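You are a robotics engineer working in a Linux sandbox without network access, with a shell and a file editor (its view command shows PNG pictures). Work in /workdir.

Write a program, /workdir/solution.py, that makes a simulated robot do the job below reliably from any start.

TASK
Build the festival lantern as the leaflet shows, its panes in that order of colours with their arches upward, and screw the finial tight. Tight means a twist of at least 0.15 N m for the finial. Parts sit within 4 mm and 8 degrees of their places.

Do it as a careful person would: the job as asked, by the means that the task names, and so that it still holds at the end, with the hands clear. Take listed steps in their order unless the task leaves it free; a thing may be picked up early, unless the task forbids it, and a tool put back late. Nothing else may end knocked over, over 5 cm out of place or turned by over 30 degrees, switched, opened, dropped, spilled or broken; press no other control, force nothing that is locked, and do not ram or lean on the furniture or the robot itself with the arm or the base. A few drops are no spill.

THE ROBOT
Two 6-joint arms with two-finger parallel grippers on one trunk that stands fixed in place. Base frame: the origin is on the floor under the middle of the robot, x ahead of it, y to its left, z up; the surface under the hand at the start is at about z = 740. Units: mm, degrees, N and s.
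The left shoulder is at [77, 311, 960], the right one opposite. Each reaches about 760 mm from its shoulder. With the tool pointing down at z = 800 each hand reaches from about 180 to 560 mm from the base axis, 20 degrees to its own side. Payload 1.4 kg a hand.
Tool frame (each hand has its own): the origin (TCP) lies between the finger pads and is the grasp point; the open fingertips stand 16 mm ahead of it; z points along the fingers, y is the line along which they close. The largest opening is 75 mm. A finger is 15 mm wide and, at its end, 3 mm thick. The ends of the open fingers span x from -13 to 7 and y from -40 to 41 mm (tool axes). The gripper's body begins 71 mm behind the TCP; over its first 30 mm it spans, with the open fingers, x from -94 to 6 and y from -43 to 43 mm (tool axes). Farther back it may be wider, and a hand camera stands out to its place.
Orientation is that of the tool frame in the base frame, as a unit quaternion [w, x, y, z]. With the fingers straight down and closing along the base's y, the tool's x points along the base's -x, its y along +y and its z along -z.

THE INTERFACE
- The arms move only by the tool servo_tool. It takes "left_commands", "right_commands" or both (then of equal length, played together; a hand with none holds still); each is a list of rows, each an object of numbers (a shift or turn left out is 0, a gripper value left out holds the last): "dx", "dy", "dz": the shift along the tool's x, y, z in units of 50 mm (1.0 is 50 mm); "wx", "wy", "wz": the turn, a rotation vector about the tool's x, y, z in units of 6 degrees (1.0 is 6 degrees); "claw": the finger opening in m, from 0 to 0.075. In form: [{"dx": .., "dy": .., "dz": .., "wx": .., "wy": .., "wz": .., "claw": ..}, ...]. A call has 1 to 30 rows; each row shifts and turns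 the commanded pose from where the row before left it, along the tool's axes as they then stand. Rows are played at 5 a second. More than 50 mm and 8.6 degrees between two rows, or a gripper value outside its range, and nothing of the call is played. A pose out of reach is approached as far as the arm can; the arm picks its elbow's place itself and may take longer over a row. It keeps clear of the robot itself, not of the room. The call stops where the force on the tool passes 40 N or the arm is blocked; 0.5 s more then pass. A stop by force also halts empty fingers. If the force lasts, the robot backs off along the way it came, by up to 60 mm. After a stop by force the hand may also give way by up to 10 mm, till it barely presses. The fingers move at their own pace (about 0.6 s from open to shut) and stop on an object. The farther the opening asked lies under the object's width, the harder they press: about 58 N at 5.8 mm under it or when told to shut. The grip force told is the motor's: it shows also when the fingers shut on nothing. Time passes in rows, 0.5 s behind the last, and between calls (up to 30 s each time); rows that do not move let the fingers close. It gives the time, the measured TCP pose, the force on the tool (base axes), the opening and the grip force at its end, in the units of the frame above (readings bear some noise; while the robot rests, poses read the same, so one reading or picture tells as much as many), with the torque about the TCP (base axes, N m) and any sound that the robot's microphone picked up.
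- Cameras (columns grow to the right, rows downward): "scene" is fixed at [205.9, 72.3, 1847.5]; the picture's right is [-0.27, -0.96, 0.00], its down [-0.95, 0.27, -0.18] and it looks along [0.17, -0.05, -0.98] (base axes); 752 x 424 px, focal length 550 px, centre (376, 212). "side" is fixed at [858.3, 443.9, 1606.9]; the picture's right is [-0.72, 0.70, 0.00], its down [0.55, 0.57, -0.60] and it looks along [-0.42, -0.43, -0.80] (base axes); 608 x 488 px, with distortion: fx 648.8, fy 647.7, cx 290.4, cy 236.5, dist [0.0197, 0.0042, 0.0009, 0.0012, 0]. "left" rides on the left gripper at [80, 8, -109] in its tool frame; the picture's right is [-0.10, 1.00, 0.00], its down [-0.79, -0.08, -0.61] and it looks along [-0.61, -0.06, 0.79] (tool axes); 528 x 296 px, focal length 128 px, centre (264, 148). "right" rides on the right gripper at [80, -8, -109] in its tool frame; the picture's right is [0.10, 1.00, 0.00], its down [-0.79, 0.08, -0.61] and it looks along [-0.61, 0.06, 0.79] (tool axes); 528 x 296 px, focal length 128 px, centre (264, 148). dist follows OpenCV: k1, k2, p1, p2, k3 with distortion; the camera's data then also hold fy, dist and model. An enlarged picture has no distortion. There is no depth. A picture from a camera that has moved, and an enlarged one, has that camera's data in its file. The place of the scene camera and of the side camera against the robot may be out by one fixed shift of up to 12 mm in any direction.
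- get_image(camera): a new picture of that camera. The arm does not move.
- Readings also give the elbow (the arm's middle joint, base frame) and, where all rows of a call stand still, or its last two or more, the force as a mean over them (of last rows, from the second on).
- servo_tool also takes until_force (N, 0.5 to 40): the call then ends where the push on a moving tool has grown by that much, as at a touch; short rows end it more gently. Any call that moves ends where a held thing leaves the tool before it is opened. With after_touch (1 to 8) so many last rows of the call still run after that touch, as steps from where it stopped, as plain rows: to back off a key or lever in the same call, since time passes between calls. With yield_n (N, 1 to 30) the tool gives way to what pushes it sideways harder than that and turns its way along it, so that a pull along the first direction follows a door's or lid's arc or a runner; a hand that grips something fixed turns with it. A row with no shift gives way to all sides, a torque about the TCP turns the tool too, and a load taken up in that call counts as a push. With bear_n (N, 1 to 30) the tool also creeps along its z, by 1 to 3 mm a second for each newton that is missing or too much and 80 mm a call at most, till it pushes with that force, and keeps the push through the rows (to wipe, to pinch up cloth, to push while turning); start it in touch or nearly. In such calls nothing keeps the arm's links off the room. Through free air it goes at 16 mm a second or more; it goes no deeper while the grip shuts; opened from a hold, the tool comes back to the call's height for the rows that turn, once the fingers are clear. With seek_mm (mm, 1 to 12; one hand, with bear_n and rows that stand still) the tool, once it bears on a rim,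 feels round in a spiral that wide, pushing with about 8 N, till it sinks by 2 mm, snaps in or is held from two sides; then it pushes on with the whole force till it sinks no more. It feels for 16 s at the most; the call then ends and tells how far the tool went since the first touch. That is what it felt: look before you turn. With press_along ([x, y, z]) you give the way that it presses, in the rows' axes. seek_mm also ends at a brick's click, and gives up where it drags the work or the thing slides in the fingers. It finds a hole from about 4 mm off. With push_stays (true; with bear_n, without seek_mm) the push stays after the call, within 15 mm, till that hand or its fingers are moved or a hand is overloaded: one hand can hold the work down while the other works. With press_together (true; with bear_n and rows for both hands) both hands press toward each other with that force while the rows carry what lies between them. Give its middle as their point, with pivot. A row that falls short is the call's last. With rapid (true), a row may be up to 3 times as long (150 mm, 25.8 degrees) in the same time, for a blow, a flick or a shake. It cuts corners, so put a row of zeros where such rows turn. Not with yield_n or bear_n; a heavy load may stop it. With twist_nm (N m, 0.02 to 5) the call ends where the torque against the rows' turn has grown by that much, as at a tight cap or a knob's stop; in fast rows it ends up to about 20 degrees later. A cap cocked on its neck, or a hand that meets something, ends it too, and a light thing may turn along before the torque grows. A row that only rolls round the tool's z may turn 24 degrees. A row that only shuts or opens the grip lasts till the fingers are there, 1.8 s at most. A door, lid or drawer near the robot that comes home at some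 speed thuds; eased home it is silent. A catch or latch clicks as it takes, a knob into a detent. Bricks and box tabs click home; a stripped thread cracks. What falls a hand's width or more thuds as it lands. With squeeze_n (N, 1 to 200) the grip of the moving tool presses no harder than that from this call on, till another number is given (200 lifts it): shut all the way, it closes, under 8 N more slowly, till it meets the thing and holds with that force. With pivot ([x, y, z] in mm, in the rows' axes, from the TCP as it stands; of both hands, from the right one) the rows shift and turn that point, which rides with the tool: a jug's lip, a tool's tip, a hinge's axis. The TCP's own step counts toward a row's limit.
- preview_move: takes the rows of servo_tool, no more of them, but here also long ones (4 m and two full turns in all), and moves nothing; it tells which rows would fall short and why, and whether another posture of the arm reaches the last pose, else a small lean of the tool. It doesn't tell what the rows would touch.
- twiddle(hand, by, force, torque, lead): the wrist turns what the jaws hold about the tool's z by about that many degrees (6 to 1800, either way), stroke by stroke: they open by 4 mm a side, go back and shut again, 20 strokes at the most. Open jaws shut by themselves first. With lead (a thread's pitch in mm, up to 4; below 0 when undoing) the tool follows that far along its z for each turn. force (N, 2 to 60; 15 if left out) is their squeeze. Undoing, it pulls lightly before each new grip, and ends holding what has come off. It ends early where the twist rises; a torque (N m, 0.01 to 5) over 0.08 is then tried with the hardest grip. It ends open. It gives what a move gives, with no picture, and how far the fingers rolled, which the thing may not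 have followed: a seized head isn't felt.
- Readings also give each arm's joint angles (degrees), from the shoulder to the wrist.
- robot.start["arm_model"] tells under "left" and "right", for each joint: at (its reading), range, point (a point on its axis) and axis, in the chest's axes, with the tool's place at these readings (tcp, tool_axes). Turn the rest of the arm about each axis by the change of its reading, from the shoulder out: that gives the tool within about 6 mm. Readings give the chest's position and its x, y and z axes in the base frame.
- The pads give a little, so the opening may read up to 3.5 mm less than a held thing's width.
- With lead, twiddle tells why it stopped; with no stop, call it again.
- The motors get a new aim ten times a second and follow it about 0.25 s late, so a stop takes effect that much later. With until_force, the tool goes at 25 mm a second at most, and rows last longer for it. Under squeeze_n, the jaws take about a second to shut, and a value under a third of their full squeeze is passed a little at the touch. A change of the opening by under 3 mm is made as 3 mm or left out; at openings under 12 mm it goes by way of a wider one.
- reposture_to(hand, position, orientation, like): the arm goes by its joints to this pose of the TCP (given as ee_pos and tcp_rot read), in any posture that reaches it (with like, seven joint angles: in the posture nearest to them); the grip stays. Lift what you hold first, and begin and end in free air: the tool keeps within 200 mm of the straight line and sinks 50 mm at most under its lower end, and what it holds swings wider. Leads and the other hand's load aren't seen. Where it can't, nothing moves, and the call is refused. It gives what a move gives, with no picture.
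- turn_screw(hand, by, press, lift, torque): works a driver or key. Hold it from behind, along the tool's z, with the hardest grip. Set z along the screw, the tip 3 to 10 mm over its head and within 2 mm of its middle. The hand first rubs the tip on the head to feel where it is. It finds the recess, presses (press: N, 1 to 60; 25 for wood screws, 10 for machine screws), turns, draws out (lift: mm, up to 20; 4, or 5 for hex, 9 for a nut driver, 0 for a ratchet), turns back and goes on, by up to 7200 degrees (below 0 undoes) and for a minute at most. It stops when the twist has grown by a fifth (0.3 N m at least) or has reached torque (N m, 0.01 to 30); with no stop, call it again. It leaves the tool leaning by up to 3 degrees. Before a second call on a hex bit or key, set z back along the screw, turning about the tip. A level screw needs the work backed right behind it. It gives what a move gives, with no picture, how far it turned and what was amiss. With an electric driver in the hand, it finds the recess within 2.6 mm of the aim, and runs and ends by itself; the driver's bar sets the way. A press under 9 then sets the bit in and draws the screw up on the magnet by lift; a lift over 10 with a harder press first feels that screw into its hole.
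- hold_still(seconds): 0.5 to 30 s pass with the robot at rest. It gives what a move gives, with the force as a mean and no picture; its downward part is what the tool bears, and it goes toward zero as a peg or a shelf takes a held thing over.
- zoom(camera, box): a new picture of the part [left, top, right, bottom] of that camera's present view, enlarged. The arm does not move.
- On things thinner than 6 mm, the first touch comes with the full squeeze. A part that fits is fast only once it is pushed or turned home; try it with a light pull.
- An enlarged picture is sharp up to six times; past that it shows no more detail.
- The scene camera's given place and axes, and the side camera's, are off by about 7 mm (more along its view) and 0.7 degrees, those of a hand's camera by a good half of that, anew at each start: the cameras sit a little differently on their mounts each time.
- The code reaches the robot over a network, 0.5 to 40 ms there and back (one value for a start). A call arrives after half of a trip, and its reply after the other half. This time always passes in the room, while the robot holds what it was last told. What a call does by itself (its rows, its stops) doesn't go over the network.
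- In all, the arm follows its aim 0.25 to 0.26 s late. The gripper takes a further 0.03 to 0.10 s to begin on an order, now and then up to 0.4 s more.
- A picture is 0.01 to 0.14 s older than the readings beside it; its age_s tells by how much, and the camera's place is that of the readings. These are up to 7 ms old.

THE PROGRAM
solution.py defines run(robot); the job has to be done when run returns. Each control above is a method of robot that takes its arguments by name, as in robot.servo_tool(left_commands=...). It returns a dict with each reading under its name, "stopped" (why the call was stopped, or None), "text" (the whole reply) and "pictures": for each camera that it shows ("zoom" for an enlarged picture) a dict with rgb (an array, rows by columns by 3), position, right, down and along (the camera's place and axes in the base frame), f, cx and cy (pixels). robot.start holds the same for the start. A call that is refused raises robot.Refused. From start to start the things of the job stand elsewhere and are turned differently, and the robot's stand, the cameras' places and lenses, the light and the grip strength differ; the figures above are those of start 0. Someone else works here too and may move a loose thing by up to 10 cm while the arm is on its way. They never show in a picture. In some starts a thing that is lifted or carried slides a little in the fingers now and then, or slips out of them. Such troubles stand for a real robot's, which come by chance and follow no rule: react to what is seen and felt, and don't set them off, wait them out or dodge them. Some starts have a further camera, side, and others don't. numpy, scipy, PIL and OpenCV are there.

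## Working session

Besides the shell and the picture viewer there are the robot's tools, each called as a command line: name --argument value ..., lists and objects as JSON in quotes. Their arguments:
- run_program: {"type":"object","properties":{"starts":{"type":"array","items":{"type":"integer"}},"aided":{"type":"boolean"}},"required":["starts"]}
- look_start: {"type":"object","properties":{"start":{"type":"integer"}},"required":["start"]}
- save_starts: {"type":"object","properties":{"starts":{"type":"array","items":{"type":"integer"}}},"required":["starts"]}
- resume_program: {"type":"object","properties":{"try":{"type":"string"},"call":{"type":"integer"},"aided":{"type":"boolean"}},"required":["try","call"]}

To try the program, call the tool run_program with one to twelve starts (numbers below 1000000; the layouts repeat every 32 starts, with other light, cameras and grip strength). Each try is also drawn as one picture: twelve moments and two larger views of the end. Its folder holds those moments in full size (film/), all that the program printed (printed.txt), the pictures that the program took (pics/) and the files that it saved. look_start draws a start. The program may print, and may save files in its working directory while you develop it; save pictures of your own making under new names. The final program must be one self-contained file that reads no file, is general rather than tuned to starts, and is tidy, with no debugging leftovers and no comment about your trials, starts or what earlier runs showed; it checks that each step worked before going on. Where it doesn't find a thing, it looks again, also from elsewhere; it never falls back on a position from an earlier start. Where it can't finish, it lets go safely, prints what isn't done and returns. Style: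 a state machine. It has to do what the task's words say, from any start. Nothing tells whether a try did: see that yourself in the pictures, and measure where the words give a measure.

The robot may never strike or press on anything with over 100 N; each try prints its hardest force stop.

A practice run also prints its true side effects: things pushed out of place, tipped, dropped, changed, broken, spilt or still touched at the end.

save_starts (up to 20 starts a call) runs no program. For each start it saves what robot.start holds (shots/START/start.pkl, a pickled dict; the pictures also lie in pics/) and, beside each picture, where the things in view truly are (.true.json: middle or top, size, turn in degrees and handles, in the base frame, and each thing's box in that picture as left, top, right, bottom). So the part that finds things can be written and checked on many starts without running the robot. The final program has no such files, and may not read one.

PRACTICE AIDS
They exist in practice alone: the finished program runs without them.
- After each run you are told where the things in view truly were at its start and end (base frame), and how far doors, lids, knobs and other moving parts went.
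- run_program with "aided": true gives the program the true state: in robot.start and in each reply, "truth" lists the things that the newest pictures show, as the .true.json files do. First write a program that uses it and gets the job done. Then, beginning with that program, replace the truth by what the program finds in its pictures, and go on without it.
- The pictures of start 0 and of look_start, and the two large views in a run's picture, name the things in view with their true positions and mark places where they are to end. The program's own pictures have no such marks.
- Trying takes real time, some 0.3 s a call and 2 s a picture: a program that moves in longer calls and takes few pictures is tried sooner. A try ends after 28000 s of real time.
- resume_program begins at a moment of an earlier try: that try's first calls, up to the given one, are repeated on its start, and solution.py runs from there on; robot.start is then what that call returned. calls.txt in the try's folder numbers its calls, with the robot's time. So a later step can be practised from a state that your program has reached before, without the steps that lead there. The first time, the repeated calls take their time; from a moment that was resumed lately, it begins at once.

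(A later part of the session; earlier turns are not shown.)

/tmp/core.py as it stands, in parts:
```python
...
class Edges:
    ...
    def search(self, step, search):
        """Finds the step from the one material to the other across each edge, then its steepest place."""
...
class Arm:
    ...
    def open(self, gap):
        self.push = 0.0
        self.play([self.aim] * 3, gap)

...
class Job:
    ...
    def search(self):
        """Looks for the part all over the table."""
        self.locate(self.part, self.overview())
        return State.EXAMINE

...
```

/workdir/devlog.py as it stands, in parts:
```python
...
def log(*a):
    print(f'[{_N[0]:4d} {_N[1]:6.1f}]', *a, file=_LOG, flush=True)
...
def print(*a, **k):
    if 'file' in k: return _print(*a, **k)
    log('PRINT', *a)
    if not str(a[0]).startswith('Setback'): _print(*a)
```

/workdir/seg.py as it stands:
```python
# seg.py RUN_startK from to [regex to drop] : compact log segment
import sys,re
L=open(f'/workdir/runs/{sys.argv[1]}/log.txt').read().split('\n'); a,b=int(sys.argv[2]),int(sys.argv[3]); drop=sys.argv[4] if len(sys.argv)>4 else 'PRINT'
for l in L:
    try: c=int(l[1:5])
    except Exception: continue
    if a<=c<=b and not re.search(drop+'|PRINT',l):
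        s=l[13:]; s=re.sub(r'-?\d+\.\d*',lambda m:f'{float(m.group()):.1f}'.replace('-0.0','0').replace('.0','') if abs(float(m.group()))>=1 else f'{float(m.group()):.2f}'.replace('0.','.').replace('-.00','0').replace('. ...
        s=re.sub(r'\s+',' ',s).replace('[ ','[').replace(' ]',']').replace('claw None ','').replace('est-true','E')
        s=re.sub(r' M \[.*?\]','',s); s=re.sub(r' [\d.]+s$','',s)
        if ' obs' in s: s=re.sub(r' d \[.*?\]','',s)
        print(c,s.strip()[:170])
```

```bash
cd /workdir && grep -a -A1 "OUTOFREACH" runs/04[5-9]_start*/log.txt | grep -a -v "^--" | sed -E 's/approached as far as the arm can: //; s/runs\///; s/\/log.txt//' | cut -c1-210 | head -60; python3 seg.py 049_start132 1090 1135 'dome \[|ring \[' | cut -c1-200 | head -70
```

```text
048_start112:[1175 1094.2]    OUTOFREACH ['right hand out of reach, row 20 (row 20: the arm would meet the other arm; short by 1.0 mm and 3.0 degrees)']
048_start112-[1176 1095.3]    play r n25 claw None  tcp [ -8.59   1.63 217.4 ] err [ 8.83 -2.59  9.21] 15.36 F [-1.3 -1.7  6.6] M [ 0.03 -0.11 -0.05] gap 25.0 g25.4
048_start112:[1179 1099.0]    OUTOFREACH ['right hand out of reach, row 1 (row 1: the arm would meet the other arm; short by 12.0 mm and 3.0 degrees)']
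048_start112-[1180 1100.1]    play r n5 claw None  tcp [-19.43  -0.12 203.17] err [ 14.67  -4.06 -29.74] 0.62 F [-0.2 -0.8  0.3] M [ 0.   -0.03  0.  ] gap 41.9 g0.1
048_start112:[1183 1103.5]    OUTOFREACH ['right hand out of reach, row 1 (row 1: the arm would meet the other arm; short by 8.0 mm and 0.0 degrees)']
048_start112-[1184 1104.7]    play r n5 claw None  tcp [-19.92  -0.31 203.67] err [ 16.6   -3.7  -28.33] 0.13 F [ 0.7 -0.6  0. ] M [ 0.01  0.02 -0.03] gap 41.9 g0.0
048_start112:[1187 1108.1]    OUTOFREACH ['right hand out of reach, row 1 (row 1: the arm would meet the other arm; short by 11.0 mm and 0.0 degrees)']
048_start112-[1188 1109.2]    play r n5 claw None  tcp [-19.74  -0.11 206.27] err [ 16.61  -3.75 -28.43] 0.14 F [-1.1 -0.1  0.4] M [ 0.05  0.01 -0.03] gap 41.9 g0.0
048_start112:[1191 1112.9]    OUTOFREACH ['right hand out of reach, row 1 (row 1: the arm would meet the other arm; short by 8.0 mm and 0.0 degrees)']
048_start112-[1192 1114.0]    play r n5 claw None  tcp [-21.25  -0.74 207.39] err [ 15.3   -3.88 -27.74] 0.29 F [-0.3  0.1  0.1] M [0.   0.01 0.01] gap 41.9 g0.1
048_start112:[1195 1117.5]    OUTOFREACH ['right hand out of reach, row 1 (row 1: the arm would meet the other arm; short by 6.0 mm and 0.0 degrees)']
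048_start112-[1196 1118.6]    play r n5 claw None  tcp [-22.07  -1.05 211.3 ] err [ 15.68  -3.39 -25.79] 0.25 F [-0.1 -0.2 -0.1] M [ 0.    0.01 -0.05] gap 41.9 g0.0
048_start112:[1199 1122.1]    OUTOFREACH ['right hand out of reach, row 1 (row 1: the arm would meet the other arm; short by 5.0 mm and 0.0 degrees)']
048_start112-[1200 1123.3]    play r n5 claw None  tcp [-23.28  -0.01 218.11] err [ 15.68  -2.95 -23.79] 0.34 F [ 0.1  0.4 -0.4] M [-0.02 -0.01  0.  ] gap 41.9 g0.0
048_start113:[1375 1355.2]    OUTOFREACH ['left hand out of reach, row 9 (row 9: the arm would meet the other arm; short by 1.0 mm and 5.0 degrees)']
048_start113-[1376 1356.3]    play l n12 claw None  tcp [ -9.03  -1.51 217.92] err [-1.17  2.99 -2.49] 18.36 F [-0.6  0.  -0.3] M [ 0.    0.   -0.02] gap 41.6 g0.1
048_start117:[1223 1187.9]    OUTOFREACH ['right hand out of reach, row 2 (row 2: the arm would meet the other arm; short by 4.0 mm and 1.0 degrees)']
048_start117-[1224 1189.1]    play r n4 claw None  tcp [ -7.26   3.86 215.62] err [-0.34 -0.74 -1.01] 0.27 F [0.7 0.5 4.9] M [ 0.05 -0.03  0.01] gap 24.6 g22.0
048_start117:[1227 1192.7]    OUTOFREACH ['right hand out of reach, row 1 (row 1: the arm would meet the other arm; short by 8.0 mm and 2.0 degrees)']
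048_start117-[1228 1193.8]    play r n5 claw None  tcp [-10.62   6.37 210.29] err [ 13.77 -10.92 -26.12] 0.09 F [-0.6 -1.1 -0.7] M [-0.01 -0.02 -0.01] gap 41.7 g0.0
048_start117:[1231 1197.3]    OUTOFREACH ['right hand out of reach, row 1 (row 1: the arm would meet the other arm; short by 8.0 mm and 0.0 degrees)']
048_start117-[1232 1198.4]    play r n5 claw None  tcp [-10.62   6.47 210.29] err [ 13.78 -11.02 -26.12] 0.09 F [-0.5 -0.5 -1.1] M [-0.01  0.    0.02] gap 41.7 g0.0
048_start117:[1235 1201.8]    OUTOFREACH ['right hand out of reach, row 1 (row 1: the arm would meet the other arm; short by 7.0 mm and 0.0 degrees)']
048_start117-[1236 1203.0]    play r n5 claw None  tcp [-10.62   6.57 210.29] err [ 13.78 -11.01 -26.12] 0.11 F [ 0.  -0.5 -0.1] M [-0.03 -0.01  0.  ] gap 41.7 g0.0
048_start117:[1239 1206.4]    OUTOFREACH ['right hand out of reach, row 1 (row 1: the arm would meet the other arm; short by 8.0 mm and 0.0 degrees)']
048_start117-[1240 1207.5]    play r n5 claw None  tcp [-10.62   6.67 210.29] err [ 13.78 -10.99 -26.13] 0.09 F [-0.7 -0.2  0.4] M [ 0.   -0.03  0.03] gap 41.7 g0.1
048_start117:[1243 1211.0]    OUTOFREACH ['right hand out of reach, row 1 (row 1: the arm would meet the other arm; short by 8.0 mm and 0.0 degrees)']
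048_start117-[1244 1212.1]    play r n5 claw None  tcp [-10.62   6.77 210.19] err [ 13.78 -10.99 -26.13] 0.09 F [ 0.9 -0.9  0.3] M [ 0.    0.01 -0.02] gap 41.7 g0.0
048_start117:[1247 1215.6]    OUTOFREACH ['right hand out of reach, row 1 (row 1: the arm would meet the other arm; short by 7.0 mm and 0.0 degrees)']
048_start117-[1248 1216.7]    play r n5 claw None  tcp [-12.12   6.63 207.91] err [ 13.73 -11.04 -26.14] 0.09 F [0.5 0.1 0.2] M [ 0.02 -0.01 -0.01] gap 41.7 g0.1
048_start117:[1251 1220.2]    OUTOFREACH ['right hand out of reach, row 1 (row 1: the arm would meet the other arm; short by 8.0 mm and 0.0 degrees)']
048_start117-[1252 1221.3]    play r n5 claw None  tcp [-12.02   6.73 208.01] err [ 13.73 -11.04 -26.14] 0.09 F [ 0.  -1.2  0.1] M [ 0.   -0.03  0.  ] gap 41.7 g0.1
048_start117:[1255 1224.7]    OUTOFREACH ['right hand out of reach, row 1 (row 1: the arm would meet the other arm; short by 8.0 mm and 0.0 degrees)']
048_start117-[1256 1225.8]    play r n5 claw None  tcp [-12.02   6.73 208.01] err [ 13.73 -11.03 -26.14] 0.09 F [-0.3 -0.5 -0.1] M [-0.03 -0.03 -0.01] gap 41.7 g0.0
048_start117:[1259 1229.3]    OUTOFREACH ['right hand out of reach, row 1 (row 1: the arm would meet the other arm; short by 8.0 mm and 0.0 degrees)']
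048_start117-[1260 1230.4]    play r n5 claw None  tcp [-12.02   6.73 208.01] err [ 13.73 -11.03 -26.14] 0.09 F [-0.4  0.  -0.2] M [0.01 0.02 0.  ] gap 41.7 g0.0
048_start117:[1263 1233.9]    OUTOFREACH ['right hand out of reach, row 1 (row 1: the arm would meet the other arm; short by 8.0 mm and 0.0 degrees)']
048_start117-[1264 1235.0]    play r n5 claw None  tcp [-12.02   6.73 208.01] err [ 13.73 -11.03 -26.14] 0.09 F [-0.3  0.6  0.1] M [ 0.    0.   -0.01] gap 41.7 g0.0
048_start117:[1267 1238.5]    OUTOFREACH ['right hand out of reach, row 1 (row 1: the arm would meet the other arm; short by 8.0 mm and 0.0 degrees)']
048_start117-[1268 1239.6]    play r n5 claw None  tcp [-12.02   6.83 208.  ] err [ 13.73 -11.03 -26.14] 0.09 F [-0.6 -0.6  0.5] M [-0.04  0.01  0.01] gap 41.7 g0.0
048_start117:[1271 1243.0]    OUTOFREACH ['right hand out of reach, row 1 (row 1: the arm would meet the other arm; short by 8.0 mm and 0.0 degrees)']
048_start117-[1272 1244.2]    play r n5 claw None  tcp [-12.12   6.83 208.01] err [ 13.63 -11.03 -26.14] 0.09 F [-0.8  0.3  0.8] M [ 0.    0.01 -0.01] gap 41.7 g0.0
048_start117:[1275 1247.6]    OUTOFREACH ['right hand out of reach, row 1 (row 1: the arm would meet the other arm; short by 8.0 mm and 0.0 degrees)']
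048_start117-[1276 1248.8]    play r n5 claw None  tcp [-12.12   6.83 208.01] err [ 13.73 -11.03 -26.14] 0.09 F [0.1 0.7 0.2] M [ 0.01  0.02 -0.01] gap 41.7 g0.0
048_start117:[1279 1252.2]    OUTOFREACH ['right hand out of reach, row 1 (row 1: the arm would meet the other arm; short by 7.0 mm and 0.0 degrees)']
048_start117-[1280 1253.3]    play r n5 claw None  tcp [-12.12   6.83 208.01] err [ 13.73 -11.02 -26.14] 0.09 F [ 0.7  0.3 -0.1] M [0.01 0.   0.  ] gap 41.7 g0.1
048_start117:[1282 1255.4]    OUTOFREACH ['right hand out of reach, row 1 (row 1: the arm would meet the other arm; short by 7.0 mm and 0.0 degrees)']
048_start117-[1283 1256.5]    play r n5 claw None  tcp [-12.12   6.83 208.01] err [  9.98  -7.73 -26.6 ] 0.11 F [ 0.5 -0.4  0.6] M [-0.01  0.02 -0.01] gap 55.7 g0.0
048_start119:[1031 1002.0]    OUTOFREACH ['right hand out of reach, row 20 (row 20: the arm would meet the other arm; short by 1.0 mm and 3.0 degrees)']
048_start119-[1032 1003.1]    play r n24 claw None  tcp [ -8.52   1.93 218.37] err [ 7.35 -0.52 11.88] 8.52 F [-0.9 -1.3  3.6] M [ 0.07 -0.05  0.03] gap 24.7 g26.6
048_start119:[1035 1006.7]    OUTOFREACH ['right hand out of reach, row 1 (row 1: the arm would meet the other arm; short by 12.0 mm and 3.0 degrees)']
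048_start119-[1036 1007.8]    play r n5 claw None  tcp [-15.74   0.32 209.31] err [ 17.05  -3.44 -28.08] 0.16 F [ 0.4  0.2 -1. ] M [ 0.03 -0.04  0.01] gap 41.8 g0.0
048_start119:[1039 1011.2]    OUTOFREACH ['right hand out of reach, row 1 (row 1: the arm would meet the other arm; short by 7.0 mm and 0.0 degrees)']
048_start119-[1040 1012.3]    play r n5 claw None  tcp [-16.14   0.01 208.62] err [ 16.91  -3.5  -28.12] 0.23 F [0.2 1.  0. ] M [ 0.02 -0.03  0.06] gap 41.8 g0.0
048_start119:[1043 1015.7]    OUTOFREACH ['right hand out of reach, row 1 (row 1: the arm would meet the other arm; short by 6.0 mm and 0.0 degrees)']
048_start119-[1044 1016.8]    play r n5 claw None  tcp [-18.54  -0.95 209.94] err [ 15.43  -3.24 -27.09] 0.36 F [ 0.8 -0.5  0.5] M [-0.04  0.01  0.  ] gap 41.8 g0.1
048_start119:[1047 1020.2]    OUTOFREACH ['right hand out of reach, row 1 (row 1: the arm would meet the other arm; short by 6.0 mm and 0.0 degrees)']
048_start119-[1048 1021.3]    play r n5 claw None  tcp [-19.86  -0.57 214.33] err [ 15.26  -3.12 -25.33] 0.39 F [ 0.7 -1.3 -1.2] M [0.   0.   0.01] gap 41.8 g0.1
048_start119:[1051 1024.7]    OUTOFREACH ['right hand out of reach, row 1 (row 1: the arm would meet the other arm; short by 8.0 mm and 0.0 degrees)']
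048_start119-[1052 1025.8]    play r n5 claw None  tcp [-19.57  -0.66 215.33] err [ 16.93  -3.4  -28.  ] 0.17 F [-0.9  0.2 -1. ] M [-0.01 -0.02  0.03] gap 41.8 g0.1
1090 play l n2 tcp [-6.6 15.4 213.7] err [-.80 .03 -7.5] 1.2 F [.30 0 -.60] gap 25 g37.3
1093 obs284 l tcp [-6.8 15.2 211.8] sup 163/.41
1093 finial [1.1 8.7 200.2] ax[.44 -.94] moved [-.03 .01 -.06 .02 -.09 0] sup 64/.74
1094 play l n3 tcp [-7.8 16.1 213] err [-1.3 -.04 -8.6] 1.5 F [.40 -.50 -1.6] gap 25 g36.6
1097 obs285 l tcp [-7.8 16.1 211.8] sup 163/.41
1097 finial [.17 9.5 200.4] ax[-.17 -.36] moved [-.05 .01 0 .02 -.07 0] sup 61/.73
1098 play l n2 tcp [-8.3 16.1 212.6] err [-1.1 -.92 -7.3] 1.2 F [.40 -.40 -1.6] gap 25 g36.9
1098 STATE release finial sb0 rt1939
1098 STATE thread finial sb0 rt1939
1099 play r n20 tcp [-276.8 -472.2 250.8] err [-2.5 -1.6 -.20] .34 F [-.40 1.6 -.30] gap 74.6 g0
1100 play l n5 tcp [-8.2 17.3 209.5] err [1.6 -2.9 5.4] 1.6 F [-.70 -.50 1.3] gap 25 g36.8
1101 play l n4 tcp [-7.2 17.5 208.5] err [2.3 -3.1 9.3] 2.4 F [-.50 .10 3.4] gap 25 g36.9
1102 play l n14 tcp [1.4 19.2 207.6] err [-2.6 -4 10.8] 2.6 F [-.20 -.40 5.9] gap 25 g37.2
1103 play l n3 tcp [2.3 19.6 207.9] err [.12 -1.7 .21] .33 F [-.60 -.20 .70] gap 25 g37.2
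1103 STATE tug finial sb0 rt1972
1104 play r n20 claw 75 tcp [-138.2 -141.5 197.3] err [-1.6 -1 1.6] .59 F [-1 -.60 -.50] gap 74.6 g.10
1106 obs286 r tcp [-138.3 -139.7 197.5] sup 553/.63
1108 obs287 r tcp [-138.3 -139.8 197.6] sup 552/.63
1111 obs288 l tcp [3.1 21.7 207.9] sup 247/.30
1111 finial [1.4 11.5 196.6] ax[-.28 .20] moved [-.03 -.01 -.08 -.03 .31 0] sup 39/.69
1112 play l n3 tcp [3.9 21.7 210] err [.13 -.67 -5.2] .86 F [.30 -.10 -1.8] gap 25 g36.2
1115 obs289 l tcp [4.3 23 213.3] sup 251/.32
1116 play l n3 tcp [4.3 20.7 210] err [.52 -1.4 2.5] .53 F [-.40 .20 3.5] gap 25 g36.8
1119 obs290 l tcp [3.9 20.4 210.3] sup 197/.36
1119 finial [2.2 10.5 199.1] ax[-.17 -.32] moved [.13 -.16 .26 -.07 0 0] sup 42/.61
1119 ROOF a-60 h86.4 sway [-.80 5.4] tw -.30 push 0 Fz 3.5 Mz .01 raw .01 trim [-.20 9.3] hand[0 0 0 0 -1 1] d [0 9] y2 r [1 1] y30
1120 play l n3 tcp [5.8 14.4 209.5] err [.02 -.78 -1.1] .21 F [-.40 1.5 .20] gap 25 g36.9
1123 obs291 l tcp [5.2 14.8 210.4] sup 204/.37
1123 finial [4.3 9 196.9] ax[-.16 -.41] moved [-.03 -.25 -2.2 -.10 -.08 0] sup 43/.56
1123 ROOF a-60 h84.2 sway [.50 4.5] tw -3.4 push 0 Fz .20 Mz 0 raw 0 trim [-.20 9.3] hand[-3 0 4 0 -1 2] d [2 5] y3 r [1 1] y30
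1124 play l n3 tcp [5.4 9.8 209.8] err [-.42 -.52 -.95] .45 F [-1.4 1.1 .50] gap 25 g36.7
1127 obs292 l tcp [6 11.3 210.4] sup 211/.37
1127 finial [5.8 8.5 195] ax[.02 -.49] moved [-.20 -.14 -1.9 -.03 .08 0] sup 34/.43
1127 ROOF a-60 h82.3 sway [1.5 4.2] tw -5.1 push 0 Fz .50 Mz -.02 raw -.02 trim [-.20 9.3] hand[-5 0 7 0 -1 1] d [2 1] y3 r [1 -1] y30
1128 play l n3 tcp [5.1 6.5 210.7] err [.04 -.90 .66] .46 F [.30 .60 1.8] gap 25 g37.6
1131 obs293 l tcp [6.1 8.2 211] sup 226/.41
1131 finial [7 7.8 194.1] ax[-.05 -.56] moved [-.12 -.07 -1.1 -.04 .03 0] sup 27/.39
1131 ROOF a-60 h81.2 sway [2.3 3.8] tw -7.3 push 0 Fz 1.8 Mz -.01 raw -.01 trim [-.20 9.3] hand[-7 -1 9 1 -1 2] d [1 -4] y3 r [1 -6] y30
1132 play l n3 tcp [5.1 4.2 211.6] err [.64 -.31 -.49] .27 F [.30 -.30 .40] gap 25 g36.6
1135 obs294 l tcp [6.4 5.7 210.9] sup 221/.39
1135 finial [7.7 6.1 193.4] ax[-.16 -.58] moved [-.08 -.06 -.68 -.07 -.02 0] sup 24/.36
1135 ROOF a-60 h80.5 sway [2.7 2.6] tw -8.7 push 0 Fz .40 Mz -.02 raw -.02 trim [-.20 9.3] hand[-7 -1 10 0 -1 2] d [1 -7] y3 r [1 -9] y30
```

```bash
cd /workdir && grep -a -n "STATE" runs/049_start132/log.txt | sed -n '/ring/,$p' | awk '{print $2,$3,$4,$5,$6}' | tr '\n' ';' | cut -c1-1500; echo; python3 seg.py 049_start132 1068 1125 'play|finial \[|obs' | cut -c1-170 | head -60
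```

```text
854 800.4] STATE plan ring;854 800.4] STATE examine ring;862 818.0] STATE choose ring;862 818.0] STATE plan ring;862 818.0] STATE fetch ring;876 832.7] STATE carry ring;885 843.2] STATE fit ring;909 858.7] STATE release ring;911 862.9] STATE check ring;917 862.9] STATE choose ring;917 862.9] STATE plan dome;917 862.9] STATE examine dome;923 875.6] STATE choose dome;923 875.6] STATE plan dome;923 875.6] STATE fetch dome;943 892.4] STATE carry dome;949 898.3] STATE fit dome;979 913.0] STATE release dome;981 917.8] STATE check dome;987 917.8] STATE choose dome;987 917.8] STATE plan bead;987 917.8] STATE examine bead;993 930.0] STATE choose bead;993 930.0] STATE plan bead;993 930.0] STATE fetch bead;946.4] STATE carry bead sb0;951.8] STATE fit bead sb0;960.1] STATE release bead sb0;963.8] STATE check bead sb0;963.8] STATE choose bead sb0.0;963.8] STATE plan finial sb0;963.8] STATE examine finial sb0;974.1] STATE choose finial sb0;974.1] STATE plan finial sb0;974.1] STATE fetch finial sb0;999.5] STATE carry finial sb0;1014.2] STATE fit finial sb0;1029.3] STATE release finial sb0;1029.3] STATE thread finial sb0;1041.4] STATE tug finial sb0;1062.3] STATE reach finial sb0;1074.1] STATE recover finial sb1;1074.1] STATE examine finial sb1;1080.9] STATE choose finial sb1;1080.9] STATE plan finial sb1;1080.9] STATE fetch finial sb1;1113.7] STATE carry finial sb1;1121.5] STATE fit finial sb1;1140.4] STATE release finial sb1;1140.4] STATE thread finial sb1;1153.0] STATE tug finial sb1;1168

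1069 dome [1.3 .98 111.6] ax[-.44 -.23] | E [-.03 -1.2 .61] tilt 0 moved [.27 .25 -.01 .04 -.01 0] sup 109/.81
1069 ring [.20 -.37 106.4] ax[-.18 -.14] | E [-.81 -1.4 .39] tilt 0 moved [.11 -.06 0 0 -.03 0] sup 4/.71
1069 STATE fit finial sb0 rt1896
1073 dome [2.9 2.4 111.9] ax[-.44 -.21] | E [1.6 .26 -1.1] tilt 1 moved [.94 .44 .14 0 0 0] sup 125/.51
1073 ring [1.2 .21 106.5] ax[-.18 -.11] | E [.18 -.80 .52] tilt 0 moved [0 -.76 .13 .02 .02 0] sup 9/.30
1077 dome [1.8 4.5 112] ax[-.38 -.25] | E [1.4 .35 -.97] tilt 2 moved [-.09 .70 .07 .03 .02 0] sup 129/.52
1077 ring [.48 1.8 106.6] ax[-.15 -.14] | E [1.5 -2.2 .60] tilt 0 moved [1.1 -.10 .08 .01 -.03 .01] sup 5/.16
1081 dome [.88 5.4 112.1] ax[-.35 -.25] | E [2.6 1.2 -.86] tilt 1 moved [-.19 .23 .05 0 .02 0] sup 133/.53
1081 ring [-.11 2.5 106.7] ax[-.13 -.14] | E [1.9 -1.5 -.34] tilt 0 moved [.64 .10 .06 .01 -.01 .01] sup 6/.24
1085 dome [2.4 7.6 112.5] ax[-.37 -.23] | E [4.1 2.4 -2.5] tilt 1 moved [1 .41 .14 -.02 -.01 0] sup 110/.47
1085 ring [.74 3.9 106.8] ax[-.14 -.13] | E [2.7 -.15 -.19] tilt 0 moved [.47 -.92 .15 0 .02 0] sup 3/.12
1089 dome [1.6 8.8 112.5] ax[-.35 -.23] | E [3.3 2.6 -5.5] tilt 1 moved [-.04 .57 .03 .01 .01 0] sup 85/.37
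1089 ring [.25 4.6 106.8] ax[-.13 -.13] | E [.24 3.6 .84] tilt 0 moved [.58 .04 .03 .01 0 0] sup 0/0
1093 dome [.88 9.6 112.5] ax[-.33 -.24] | E [3.6 1.4 -6.5] tilt 1 moved [-.10 .42 .02 .01 .01 0] sup 83/.34
1093 ring [-.18 5.1 106.9] ax[-.12 -.13] | E [-.19 4.1 .87] tilt 0 moved [.42 .09 .02 .01 -.01 0] sup 0/0
1097 dome [.07 10.3 112.6] ax[-.30 -.26] | E [2.8 2.1 -8.4] tilt 1 moved [-.14 .41 .02 .02 0 0] sup 84/.34
1097 ring [-.66 5.5 106.9] ax[-.11 -.14] | E [-.67 4.5 .89] tilt 0 moved [.41 .14 .02 0 -.02 0] sup 0/0
1098 STATE release finial sb0 rt1939
1098 STATE thread finial sb0 rt1939
1103 STATE tug finial sb0 rt1972
1111 dome [2 10.1 112.6] ax[-.28 -.30] | E [3.8 .88 -5.4] tilt 2 moved [1.9 .03 .01 .04 .01 0] sup 93/.20
1115 dome [2.6 14.8 117.3] ax[-.53 -2.2] | E [3.2 3.1 -1.8] tilt 2 moved [3 3.8 4.6 1.5 -1.2 -.01] sup 140/.29
1119 dome [2.2 11.2 112.7] ax[-.14 -.38] | E [2.1 1.9 -4.3] tilt 3 moved [.19 -.03 .03 .06 .03 0] sup 106/.31
1119 ring [-.33 5.3 106.9] ax[-.03 -.19] | E [-1.3 4.3 .90] tilt 0 moved [.74 -.50 .01 .05 -.08 -.35] sup 11/.20
1119 ROOF a-60 h86.4 sway [-.80 5.4] tw -.30 push 0 Fz 3.5 Mz .01 raw .01 trim [-.20 9.3] hand[0 0 0 0 -1 1] d [0 9] y2 r [1 1] y30
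1123 dome [4.3 10 112.7] ax[-.04 -.47] | E [2.3 4.6 -3.3] tilt 5 moved [.23 -.17 .03 .05 .02 0] sup 114/.34
1123 ring [1.1 4.4 106.9] ax[.04 -.24] | E [.15 3.3 .90] tilt 0 moved [-1.3 -.69 0 .04 -.08 -3.1] sup 9/.15
1123 ROOF a-60 h84.2 sway [.50 4.5] tw -3.4 push 0 Fz .20 Mz 0 raw 0 trim [-.20 9.3] hand[-3 0 4 0 -1 2] d [2 5] y3 r [1 1] y30
```

```bash
cd /workdir && python3 seg.py 049_start132 1058 1090 'ring \[' | cut -c1-170 | head -50; python3 seg.py 049_start136 975 1016 'ring \[|obs' | cut -c1-170 | head -70
```

```text
1059 obs275 l tcp [-184.2 -53.4 41.5] sup 246/.85
1059 finial [-173 -50.6 31.9] ax[-57.3 .69] moved [-.14 -.05 .01 0 -.66 0] sup 74/.78
1059 STATE carry finial sb0 rt1867
1061 play l n39 tcp [-7.5 6.5 228.7] err [-.08 -.71 -1.7] .66 F [.30 1.4 -.30] gap 25 g36.5
1062 play r n20 claw 75 tcp [-137.3 -142.2 196.6] err [-1.1 -1.7 .98] .25 F [-.30 .60 .70] gap 74.6 g0
1064 obs276 r tcp [-137.2 -141.6 197.1] sup 684/.73
1066 obs277 r tcp [-137.3 -141.6 197.1] sup 692/.75
1069 obs278 l tcp [-7.4 6.3 228.5] sup 200/.75
1069 finial [.32 .08 217] ax[-.41 -.67] moved [.07 .02 -.17 .05 -.27 0] sup 83/.77
1069 dome [1.3 .98 111.6] ax[-.44 -.23] | E [-.03 -1.2 .61] tilt 0 moved [.27 .25 -.01 .04 -.01 0] sup 109/.81
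1069 STATE fit finial sb0 rt1896
1070 play l n5 tcp [-6.3 6.7 212.1] err [.54 -1.1 -3] .43 F [.30 -1 -1] gap 25 g36.8
1073 obs279 l tcp [-5 7.8 211.1] sup 240/.57
1073 finial [2.9 1.4 199.7] ax[-.24 -.67] moved [.29 0 .08 .02 -.07 0] sup 78/.91
1073 dome [2.9 2.4 111.9] ax[-.44 -.21] | E [1.6 .26 -1.1] tilt 1 moved [.94 .44 .14 0 0 0] sup 125/.51
1074 play l n2 tcp [-6.1 9.1 211.9] err [-.27 -.86 -6.4] .94 F [-1.5 .50 -1.8] gap 25 g36.6
1077 obs280 l tcp [-5.6 9.6 211.3] sup 239/.57
1077 finial [2.2 3.2 199.8] ax[.33 -.92] moved [.01 .01 .02 .01 .14 0] sup 78/.91
1077 dome [1.8 4.5 112] ax[-.38 -.25] | E [1.4 .35 -.97] tilt 2 moved [-.09 .70 .07 .03 .02 0] sup 129/.52
1078 play l n3 tcp [-7 10.8 211.8] err [-.77 -.57 -7.8] 1.3 F [.50 -.90 -2] gap 25 g36.7
1081 obs281 l tcp [-6.8 11.1 211.4] sup 244/.59
1081 finial [1.1 4.5 200.1] ax[.26 -.53] moved [.17 -.02 .09 .03 .25 0] sup 79/.92
1081 dome [.88 5.4 112.1] ax[-.35 -.25] | E [2.6 1.2 -.86] tilt 1 moved [-.19 .23 .05 0 .02 0] sup 133/.53
1082 play l n2 tcp [-7 11.7 213.4] err [-.28 -.89 -6.7] .98 F [.20 -.90 -1.8] gap 25 g36.5
1085 obs282 l tcp [-5.6 13.4 211.9] sup 200/.51
1085 finial [2.5 6.8 200.6] ax[.12 -.57] moved [.07 .01 .03 .02 -.21 0] sup 67/.77
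1085 dome [2.4 7.6 112.5] ax[-.37 -.23] | E [4.1 2.4 -2.5] tilt 1 moved [1 .41 .14 -.02 -.01 0] sup 110/.47
1086 play l n2 tcp [-5.8 15 214.3] err [-.49 .15 -6.7] .91 F [.50 -.20 -1.7] gap 25 g36.9
1089 obs283 l tcp [-6.2 14.5 211.8] sup 167/.43
1089 finial [1.7 8 200.4] ax[.19 -.70] moved [-.03 -.01 -.02 .03 -.06 0] sup 65/.76
1089 dome [1.6 8.8 112.5] ax[-.35 -.23] | E [3.3 2.6 -5.5] tilt 1 moved [-.04 .57 .03 .01 .01 0] sup 85/.37
1090 play l n2 tcp [-6.6 15.4 213.7] err [-.80 .03 -7.5] 1.2 F [.30 0 -.60] gap 25 g37.3
976 finial [-134.4 -407.7 12.9] ax[53.6 20.3] moved [-.01 0 -.04 .01 0 0] sup 72/.63
977 play r n6 claw 0 {'squeeze_n': 40} tcp [-123.3 -401.5 25.2] err [.81 1.2 .60] .35 F [1.5 .10 2] gap 25 g35.1
978 play r n2 tcp [-122.3 -401.9 27.9] err [1 1.4 -.61] .07 F [.10 -.80 -.30] gap 25 g35.4
979 play r n5 tcp [-122.7 -402.6 46] err [.43 .70 .29] .11 F [.70 -.90 -.70] gap 25 g34.6
981 finial [-133.3 -409.5 33.5] ax[53.6 20.4] moved [.41 .02 -.05 .01 -.40 0] sup 70/.73
981 STATE carry finial sb0 rt1807
982 play r n25 tcp [-12.6 -3.9 230.7] err [-.96 .26 -.81] .35 F [.80 .30 -.60] gap 25 g35.2
985 finial [-.89 .34 218.5] ax[-.45 -.03] moved [-.12 -.08 -.32 .19 -.13 -.01] sup 115/.84
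985 dome [1.7 .29 111.5] ax[-.56 -.07] | E [.31 .23 .48] tilt 0 moved [.14 -.07 -.01 -.02 0 0] sup 101/.70
985 STATE fit finial sb0 rt1815
986 play r n5 tcp [-10.2 -4.2 215.8] err [.18 .26 -.14] .47 F [-.80 -.40 -.30] gap 25 g35
989 finial [1.9 -.92 202.4] ax[.48 .26] moved [.08 .05 .11 .13 .58 0] sup 109/.86
989 dome [1.6 .49 111.5] ax[-.56 -.04] | E [.17 .45 .55] tilt 0 moved [-.13 .27 .02 -.02 -.01 0] sup 153/.67
990 play r n3 tcp [-10.6 -3.5 215.7] err [.67 .91 -.21] .62 F [-.70 -.40 -.10] gap 25 g34.8
993 finial [2.2 -.21 203.4] ax[-.37 -.30] moved [.01 -.01 -.02 .12 -.14 0] sup 111/.85
993 dome [1.6 .26 111.6] ax[-.58 -.01] | E [.20 .25 .56] tilt 0 moved [-.09 .07 0 -.02 -.01 0] sup 148/.67
994 play r n2 tcp [-10.3 -4.5 217.3] err [1.1 .49 -.26] .62 F [.10 .40 -.70] gap 25 g35.2
997 finial [1.8 -.21 204.1] ax[-.38 -.42] moved [.06 .05 0 .11 -.08 0] sup 111/.83
997 dome [1.6 .20 111.6] ax[-.59 .01] | E [.14 .21 .56] tilt 0 moved [-.12 -.04 -.01 -.01 -.01 0] sup 146/.66
998 play r n2 tcp [-11.1 -4.4 217.3] err [.91 .44 .35] .53 F [1 0 -1.4] gap 25 g35
1001 finial [1 .03 204.6] ax[-.64 -.58] moved [.03 .02 0 .08 -.21 0] sup 114/.84
1001 dome [1.6 .20 111.6] ax[-.60 .03] | E [.12 .22 .56] tilt 0 moved [-.03 -.05 -.01 -.01 0 0] sup 155/.71
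1002 play r n3 tcp [-12.7 -4.6 212] err [-.22 .04 .20] .61 F [-.10 -.20 -.40] gap 24.7 g34.9
1002 STATE release finial sb0 rt1835
1002 STATE thread finial sb0 rt1835
1003 play l n22 tcp [-271 573.6 251.8] err [3.3 .70 .26] .43 F [-.20 .50 -.50] gap 74.9 g0
1004 play r n5 tcp [-11.2 -3.3 212.7] err [5.2 4.4 15.7] 3.5 F [-.80 -.30 3.8] gap 24.7 g34.9
1005 play r n4 tcp [-11.4 -3.1 213.2] err [4.9 4.3 13.8] 3.2 F [-.50 0 1.4] gap 24.7 g35.5
1006 play r n14 tcp [-7.7 9 213.1] err [5.2 -3.1 15.3] 4.2 F [-.90 -1.2 4.5] gap 24.7 g35.2
1007 play r n3 tcp [-8 10.9 213.9] err [-.04 2 1.4] .69 F [-.20 -1.7 -.30] gap 24.7 g35.5
1007 STATE tug finial sb0 rt1873
1009 dome [3.7 .65 111.6] ax[-.57 .05] | E [1.2 -1.3 -3.4] tilt 1 moved [1.9 -.72 .01 0 .03 0] sup 37/.15
1009 finial [2.6 1.3 201.7] ax[-.57 .10] moved [.14 .05 -.32 .02 -.71 .01] sup 45/.81
1010 play r n3 tcp [-7 11.5 219.3] err [.14 1.7 -1.9] .57 F [-.50 -.80 -1.3] gap 24.7 g34.6
1012 dome [2.7 2.6 118.9] ax[-.33 .21] | E [.44 -.18 .93] tilt 1 moved [.22 2.2 7.3 -.02 .28 0] sup 131/.50
1013 play r n3 tcp [-5.8 10.1 218.1] err [1.2 .48 2.8] .35 F [.20 2 1.7] gap 24.7 g35
1015 finial [4.4 1.4 205.1] ax[-.65 .02] moved [.06 .03 .24 -.01 -.10 0] sup 50/.73
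1015 dome [5.2 1.3 111.6] ax[-.56 .06] | E [.81 -2.7 -6.4] tilt 1 moved [.28 .14 .01 -.01 0 0] sup 19/.10
1015 ROOF a-60 h93.5 sway [1.6 .30] tw .80 push 0 Fz 1.7 Mz -.01 raw .01 trim [1 .20] hand[1 0 -1 0 0 1] d [4 4] y142 r [2 1] y-150
1016 play r n3 claw 42 tcp [-6.6 10.4 217.2] err [1.1 .48 2.3] .39 F [.10 .50 -.70] gap 41.8 g0
1016 STATE reach finial sb0 rt1889
```

```bash
cd /workdir && grep -a -c "not caught" runs/04[3-9]_start*/log.txt | grep -v ":0"; cat > t_tug.py <<'E'
import glob,re
for f in sorted(glob.glob('runs/04[5-9]_start*/log.txt')):
    L=open(f,errors='ignore').read().split('\n'); on=False; out=[]
    for l in L:
        if 'STATE tug' in l: on=True; out=[]; wit=''
        elif on and 'STATE' in l:
            on=False; print(f[5:17],' | '.join(out), l.split('STATE')[1].split()[0])
        elif on and re.search(r'dome \[',l):
            m=re.search(r'dome \[(.*?)\].*est-true \[(.*?)\] tilt (\d+).*sup (\S+)',l)
            if m:
                e=[float(x) for x in m[1].split()]; d=[float(x) for x in m[2].split()]
                out.append(f'e{e[2]-111:.1f} t{e[2]-d[2]-111:.1f}/{m[3]} {m[4].split("/")[1]}')
E
python3 t_tug.py | cut -c1-170
```

```text
runs/043_start68/log.txt:8
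runs/043_start71/log.txt:4
runs/048_start118/log.txt:2
045_start102 e1.2 t1.0/0 0.41 | e7.6 t7.0/0 0.45 | e1.4 t2.0/1 0.43 reach
045_start103 e0.7 t0.0/0 0.49 | e5.8 t5.0/0 0.47 | e0.9 t1.0/0 0.53 reach
045_start105 e0.6 t0.0/0 0.57 | e4.6 t4.0/0 0.53 | e0.6 t0.0/0 0.55 reach
045_start106 e0.6 t0.0/0 0.52 | e5.5 t5.0/0 0.48 | e0.6 t0.0/0 0.54 reach
045_start97/ e0.8 t0.0/0 0.57 | e4.9 t4.0/0 0.59 | e0.9 t1.0/0 0.59 reach
045_start98/ e0.8 t1.0/0 0.70 | e5.2 t4.0/1 0.89 | e0.8 t0.0/0 0.69 reach
048_start109 e0.4 t0.0/0 0.51 | e3.2 t3.0/1 0.45 | e0.4 t0.0/0 0.50 reach
048_start110 e1.1 t0.0/0 0.52 | e3.4 t3.0/1 0.47 | e1.1 t0.0/0 0.56 reach
048_start112 e0.9 t1.0/0 0.34 | e7.2 t7.0/0 0.48 | e1.0 t1.0/0 0.46 reach
048_start113 e0.9 t0.0/0 0.51 | e5.1 t4.0/1 0.47 | e0.9 t0.0/0 0.55 reach
048_start114 e0.7 t1.0/0 0.54 | e5.5 t5.0/1 0.48 | e0.7 t0.0/0 0.53 reach
048_start115 e0.8 t0.0/0 0.45 | e4.6 t4.0/0 0.44 | e0.8 t0.0/0 0.51 reach
048_start116 e1.0 t0.0/0 0.50 | e4.6 t4.0/1 0.47 | e1.0 t1.0/0 0.58 | e1.0 t1.0/1 0.59 reach
048_start117 e0.8 t2.0/1 0.52 | e5.7 t5.0/1 0.67 | e1.1 t2.0/1 0.43 | e1.2 t2.0/1 0.63 | e1.1 t1.0/1 0.71 | e1.1 t1.0/1 0.72 reach
048_start118 e0.9 t0.0/0 0.65 | e1.4 t0.0/0 0.68 | e1.5 t0.0/0 0.68 recover
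048_start118 e0.9 t0.0/0 0.74 | e7.7 t4.0/0 0.83 | e0.9 t0.0/0 0.78 reach
048_start119 e0.7 t1.0/0 0.53 | e5.9 t4.0/0 0.64 | e0.9 t1.0/0 0.53 reach
049_start128 e0.8 t1.0/0 0.51 | e4.5 t4.0/0 0.45 | e0.8 t1.0/0 0.49 reach
049_start129 e0.8 t0.0/0 0.58 | e4.8 t4.0/0 0.59 | e0.8 t0.0/0 0.61 reach
049_start132 e1.6 t7.0/2 0.20 | e6.3 t8.0/2 0.29 | e1.7 t6.0/3 0.31 | e1.7 t5.0/5 0.34 | e1.8 t4.0/6 0.37 | e1.8 t5.0/6 0.43 | e1.9 t5.0/6 0.42 | e2.0 t6.0/7 0.41 reach
049_start132 e2.1 t0.0/0 0.52 | e3.8 t2.0/0 0.59 | e9.4 t8.0/0 0.56 | e2.1 t0.0/0 0.61 reach
049_start133 e0.7 t1.0/1 0.51 | e6.0 t5.0/1 0.50 | e0.7 t3.0/1 0.51 | e0.7 t1.0/1 0.53 | e0.7 t1.0/1 0.52 | e0.7 t1.0/1 0.55 reach
049_start134 e0.8 t0.0/0 0.48 | e3.3 t2.0/1 0.45 | e0.8 t0.0/0 0.50 reach
049_start135 e0.9 t0.0/0 0.52 | e4.0 t3.0/1 0.44 | e0.9 t0.0/0 0.51 reach
049_start136 e0.6 t4.0/1 0.15 | e7.9 t7.0/1 0.50 | e0.6 t7.0/1 0.10 reach
049_start136 e1.0 t1.0/0 0.46 | e5.4 t5.0/0 0.46 | e1.0 t2.0/1 0.51 reach
049_start137 e0.6 t1.0/0 0.55 | e7.1 t7.0/1 0.53 | e0.7 t2.0/1 0.55 reach
049_start143 e1.4 t1.0/0 0.40 | e4.7 t4.0/0 0.47 | e1.4 t1.0/0 0.45 | e1.3 t1.0/0 0.47 reach
```

```bash
cd /workdir && cat t_bead.py; cat src/b2_colours.py | sed -n '1,30p;70,120p' | cut -c1-200; cat ed.py
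```

```text
from dev import *
import re
def ev2(views,part,others,mats):
    good=area=0
    for view in views:
        pixels, cell = window(view, part.centre, 1.12 * part.radius, 72)
        pixels = pixels[view.inside(pixels)]
        depth, material, _ = view.cast([part], pixels)
        pixels, material, depth = (each[np.isfinite(depth)] for each in (pixels, material, depth))
        behind_depth, behind, _ = view.cast(others, pixels)
        shows = (depth < behind_depth) & np.isin(behind,[MATERIAL[m] for m in mats])
        if shows.any():
            good += float(testimony(view.colour(pixels[shows][None])[0], material[shows], behind[shows]).sum()) * cell ** 2
            area += int(shows.sum()) * cell ** 2
    return good/max(area,1),area
def one(run):
    try: O=pickle.load(open(f'runs/{run}/obs.pkl','rb'))
    except Exception: return ''
    L=open(f'runs/{run}/log.txt').read().split('\n'); out=[]; K={o['n']:k for k,o in enumerate(O) if o['n']>0}
    for i,l in enumerate(L):
        m=re.search('STATE check (dome|bead)',l)
        if not m: continue
        n=int(re.search(r' obs(\d+)',next(x for x in L[i:] if ' obs' in x))[1]); o=O[K[n]]
        vs,scene,parts=rebuild(run,O,K[n]); dome=next(p for p in parts if p.name=='dome'); bead=next(p for p in parts if p.name=='bead')
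        if dome.T[2,3]<100 or (m[1]=='bead' and bead.T[2,3]<150): continue
        scene.append(Body('leaflet', [Hull(np.r_[LEAFLET, LEAFLET * [0, 1, 0] + [150, 0, 0]], 'other')], o['leaf']))
        bead.T=dome.T@pose(68*UP); others=[b for b in scene if b is not bead]
        g0=ev2(vs[1:],bead,others,['gilt'])
        mt=Match(vs,scene,{bead:bead.doubt((1,1,2),4)},[7,5,4],[bead]); g,a=evidence(vs[1:],bead,others); g1=ev2(vs[1:],bead,others,['gilt'])
        out.append(f'{run[-3:]} {"POS" if m[1]=="bead" else "neg"} v{len(vs)} sup {mt.support(bead)[0]:3.0f}/{mt.support(bead)[1]:.2f} ev {g/max(a,1):5.2f} gilt {g0[0]:5.2f} {g1[0]:5.2f} ({g1[1]:.0f}) moved {norm(bead.T[:3,3]-(dome.T@pose(68*UP))[:3,3]):.1f} borne {borne_out(bead,mt,vs[1:],others)}')
    return '\n'.join(out)
if __name__=='__main__':
    from multiprocessing import Pool
    runs=[os.path.basename(d) for r in sys.argv[1:] for d in sorted(glob.glob(f'runs/{r}_*'))]
    print('\n'.join(sorted(l for s in Pool(2).map(one,runs) for l in s.split('\n') if l)))

# ---------------------------------------------------------------------------- colours

# Each material has two typical looks, relative to the blue mat in the same picture:
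# (share, mean, deviations, correlations) of the logarithms of red / green, blue / green and green.
COLOURS = {
    'other': [(0.50, (0.160, -0.200, -0.60), (0.150, 0.150, 0.60), (-0.60, 0.00, 0.00)),
              (0.50, (0.150, -0.200, 0.45), (0.070, 0.090, 0.35), (-0.60, 0.00, 0.00))],
    'mat': [(0.11, (0.004, -0.011, -0.61), (0.022, 0.024, 0.18), (-0.21, -0.11, 0.12)),
            (0.89, (-0.000, 0.001, -0.02), (0.018, 0.019, 0.13), (-0.24, -0.08, 0.07))],
    'table': [(0.04, (0.253, -0.346, -0.51), (0.032, 0.054, 0.23), (-0.77, 0.01, 0.02)),
              (0.96, (0.250, -0.341, 0.22), (0.021, 0.025, 0.17), (-0.46, -0.56, 0.36))],
    'backdrop': [(0.50, (0.250, -0.341, 0.22), (0.025, 0.030, 0.25), (-0.46, -0.56, 0.36)),     # the table or the leaflet
                 (0.50, (0.140, -0.195, 0.55), (0.030, 0.035, 0.22), (-0.40, -0.36, 0.14))],
    'board': [(0.60, (0.290, -0.400, -1.00), (0.040, 0.060, 0.30), (-0.30, 0.00, 0.00)),
              (0.40, (0.280, -0.380, -0.30), (0.040, 0.060, 0.30), (-0.30, 0.00, 0.00))],
    'wood': [(0.54, (0.520, -0.418, -0.48), (0.054, 0.063, 0.21), (-0.78, 0.46, -0.21)),
             (0.46, (0.442, -0.326, -0.26), (0.077, 0.063, 0.21), (-0.90, -0.62, 0.54))],
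    'wood side': [(0.74, (0.554, -0.344, -1.16), (0.055, 0.082, 0.23), (-0.63, -0.07, -0.24)),
                  (0.26, (0.395, -0.165, -1.01), (0.103, 0.072, 0.30), (-0.76, -0.48, 0.13))],
    'bore': [(0.60, (0.540, -0.320, -2.10), (0.160, 0.150, 0.40), (-0.50, 0.30, -0.40)),
             (0.40, (0.550, -0.450, -1.40), (0.140, 0.250, 0.35), (-0.50, 0.00, 0.00))],
    'brass': [(0.84, (0.355, -0.907, 0.16), (0.046, 0.088, 0.25), (-0.82, -0.76, 0.62)),
              (0.16, (0.059, -0.282, 0.85), (0.041, 0.191, 0.11), (-0.59, -0.08, 0.09))],
    'brass side': [(0.18, (0.841, -1.171, -1.51), (0.163, 0.263, 0.36), (0.54, -0.76, -0.84)),
                   (0.82, (0.696, -1.190, -0.86), (0.115, 0.201, 0.29), (-0.76, -0.64, 0.44))],
    'gilt': [(0.24, (0.408, -0.813, -0.51), (0.175, 0.174, 0.21), (-0.60, -0.21, 0.05)),
             (0.76, (0.359, -0.862, -0.10), (0.069, 0.181, 0.32), (-0.80, -0.65, 0.44))],
    'outer gilt': [(0.63, (0.630, -1.440, -0.62), (0.070, 0.250, 0.31), (-0.30, -0.20, 0.00)),
                   (0.37, (0.200, -0.550, -0.55), (0.080, 0.170, 0.31), (-0.70, 0.00, 0.00))],
def mat_colour(rgb):
    """The colour of the blue mat in a picture, which serves as its white balance; None if too little shows.

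    Whatever the light, the mat is known by how its hue differs from the table's.
    """
    def counts(hues):
        return cv2.boxFilter(np.histogram2d(*hues.T, [bins, bins])[0], -1, (3, 3), normalize=False)

    colour, bins = colour_of(cv2.blur(rgb, (5, 5))[::3, ::3]).reshape(-1, 3), np.linspace(-0.4, 0.4, 41)
    colour = colour[np.abs(colour[:, 2] - USUAL_MAT[2]) < 0.8]
    mat, table = counts(colour[:, :2]), counts(colour[:, :2] - LOOK_MEAN[MATERIAL['table'], 1, :2])
    peak = np.unravel_index((mat * table).argmax(), mat.shape)
    if min(mat[peak], table[peak]) < 150:
        return None
    colour = colour[np.abs(colour[:, :2] - bins[list(peak)] - 0.01).max(1) < 0.07]
    return np.median(colour[colour[:, 2] >= np.median(colour[:, 2])], 0)


def likelihood(colour, material):
    """How well colours (relative to the mat's) suit materials, as a logarithm; 0 is no better than chance."""
    off = np.einsum('...ij,...j->...i', LOOK_WHITEN[material], colour[..., None, :] - LOOK_MEAN[material])
    return np.maximum((LOOK_PEAK[material] - 3.5 * np.log1p((off ** 2).sum(-1) / 4.0)).max(-1), 0.0)


def vote(colour, material, other):
    """From 1, where a colour speaks for a material, to -1, where it speaks for the other."""
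    return np.tanh((likelihood(colour, material) - likelihood(colour, other)) / 2)


KIN = np.arange(len(COLOURS))
KIN[MATERIAL['wood side']] = MATERIAL['wood']   # a side that is turned up to the light looks like a top


def testimony(colour, material, behind):
    """As vote, for a part that may lie any way up in front of something."""
    own = np.maximum(likelihood(colour, material), likelihood(colour, KIN[material]))
    return np.tanh((own - likelihood(colour, behind)) / 2) * (KIN[material] != KIN[behind])


def distinct_pairs():
    """Which two materials differ enough for the edge between them to show."""
    numbers = np.arange(len(COLOURS))
    typical = LOOK_MEAN[:, :, None] + 1.5 * np.r_[np.eye(3), -np.eye(3)] @ LOOK_SPREAD.swapaxes(-1, -2)
    votes = vote(typical[:, None], numbers[:, None, None, None], numbers[:, None, None])
    clarity = (votes.mean(-1) * LOOK_SHARE[:, None]).sum(-1)
    return clarity + clarity.T > 1.5


DISTINCT = distinct_pairs()
LIKE_THE_ROOM = [MATERIAL['table'], MATERIAL['bead']]   # the table ends anywhere, and the leaflet is white
DISTINCT[LIKE_THE_ROOM, MATERIAL['other']] = DISTINCT[MATERIAL['other'], LIKE_THE_ROOM] = False
def sub(f,a,b,n=1):
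    f='/workdir/'+f if '/' in f or f=='devlog.py' else '/workdir/src/'+f
    s=open(f).read(); assert a in s,(f,a); open(f,'w').write(s.replace(a,b,n))
def cut(f,a,b,new):
    f='/workdir/'+f if '/' in f or f=='devlog.py' else '/workdir/src/'+f
    s=open(f).read(); i=s.index(a); j=s.index(b,i) if b else len(s); open(f,'w').write(s[:i]+new+s[j:])
```

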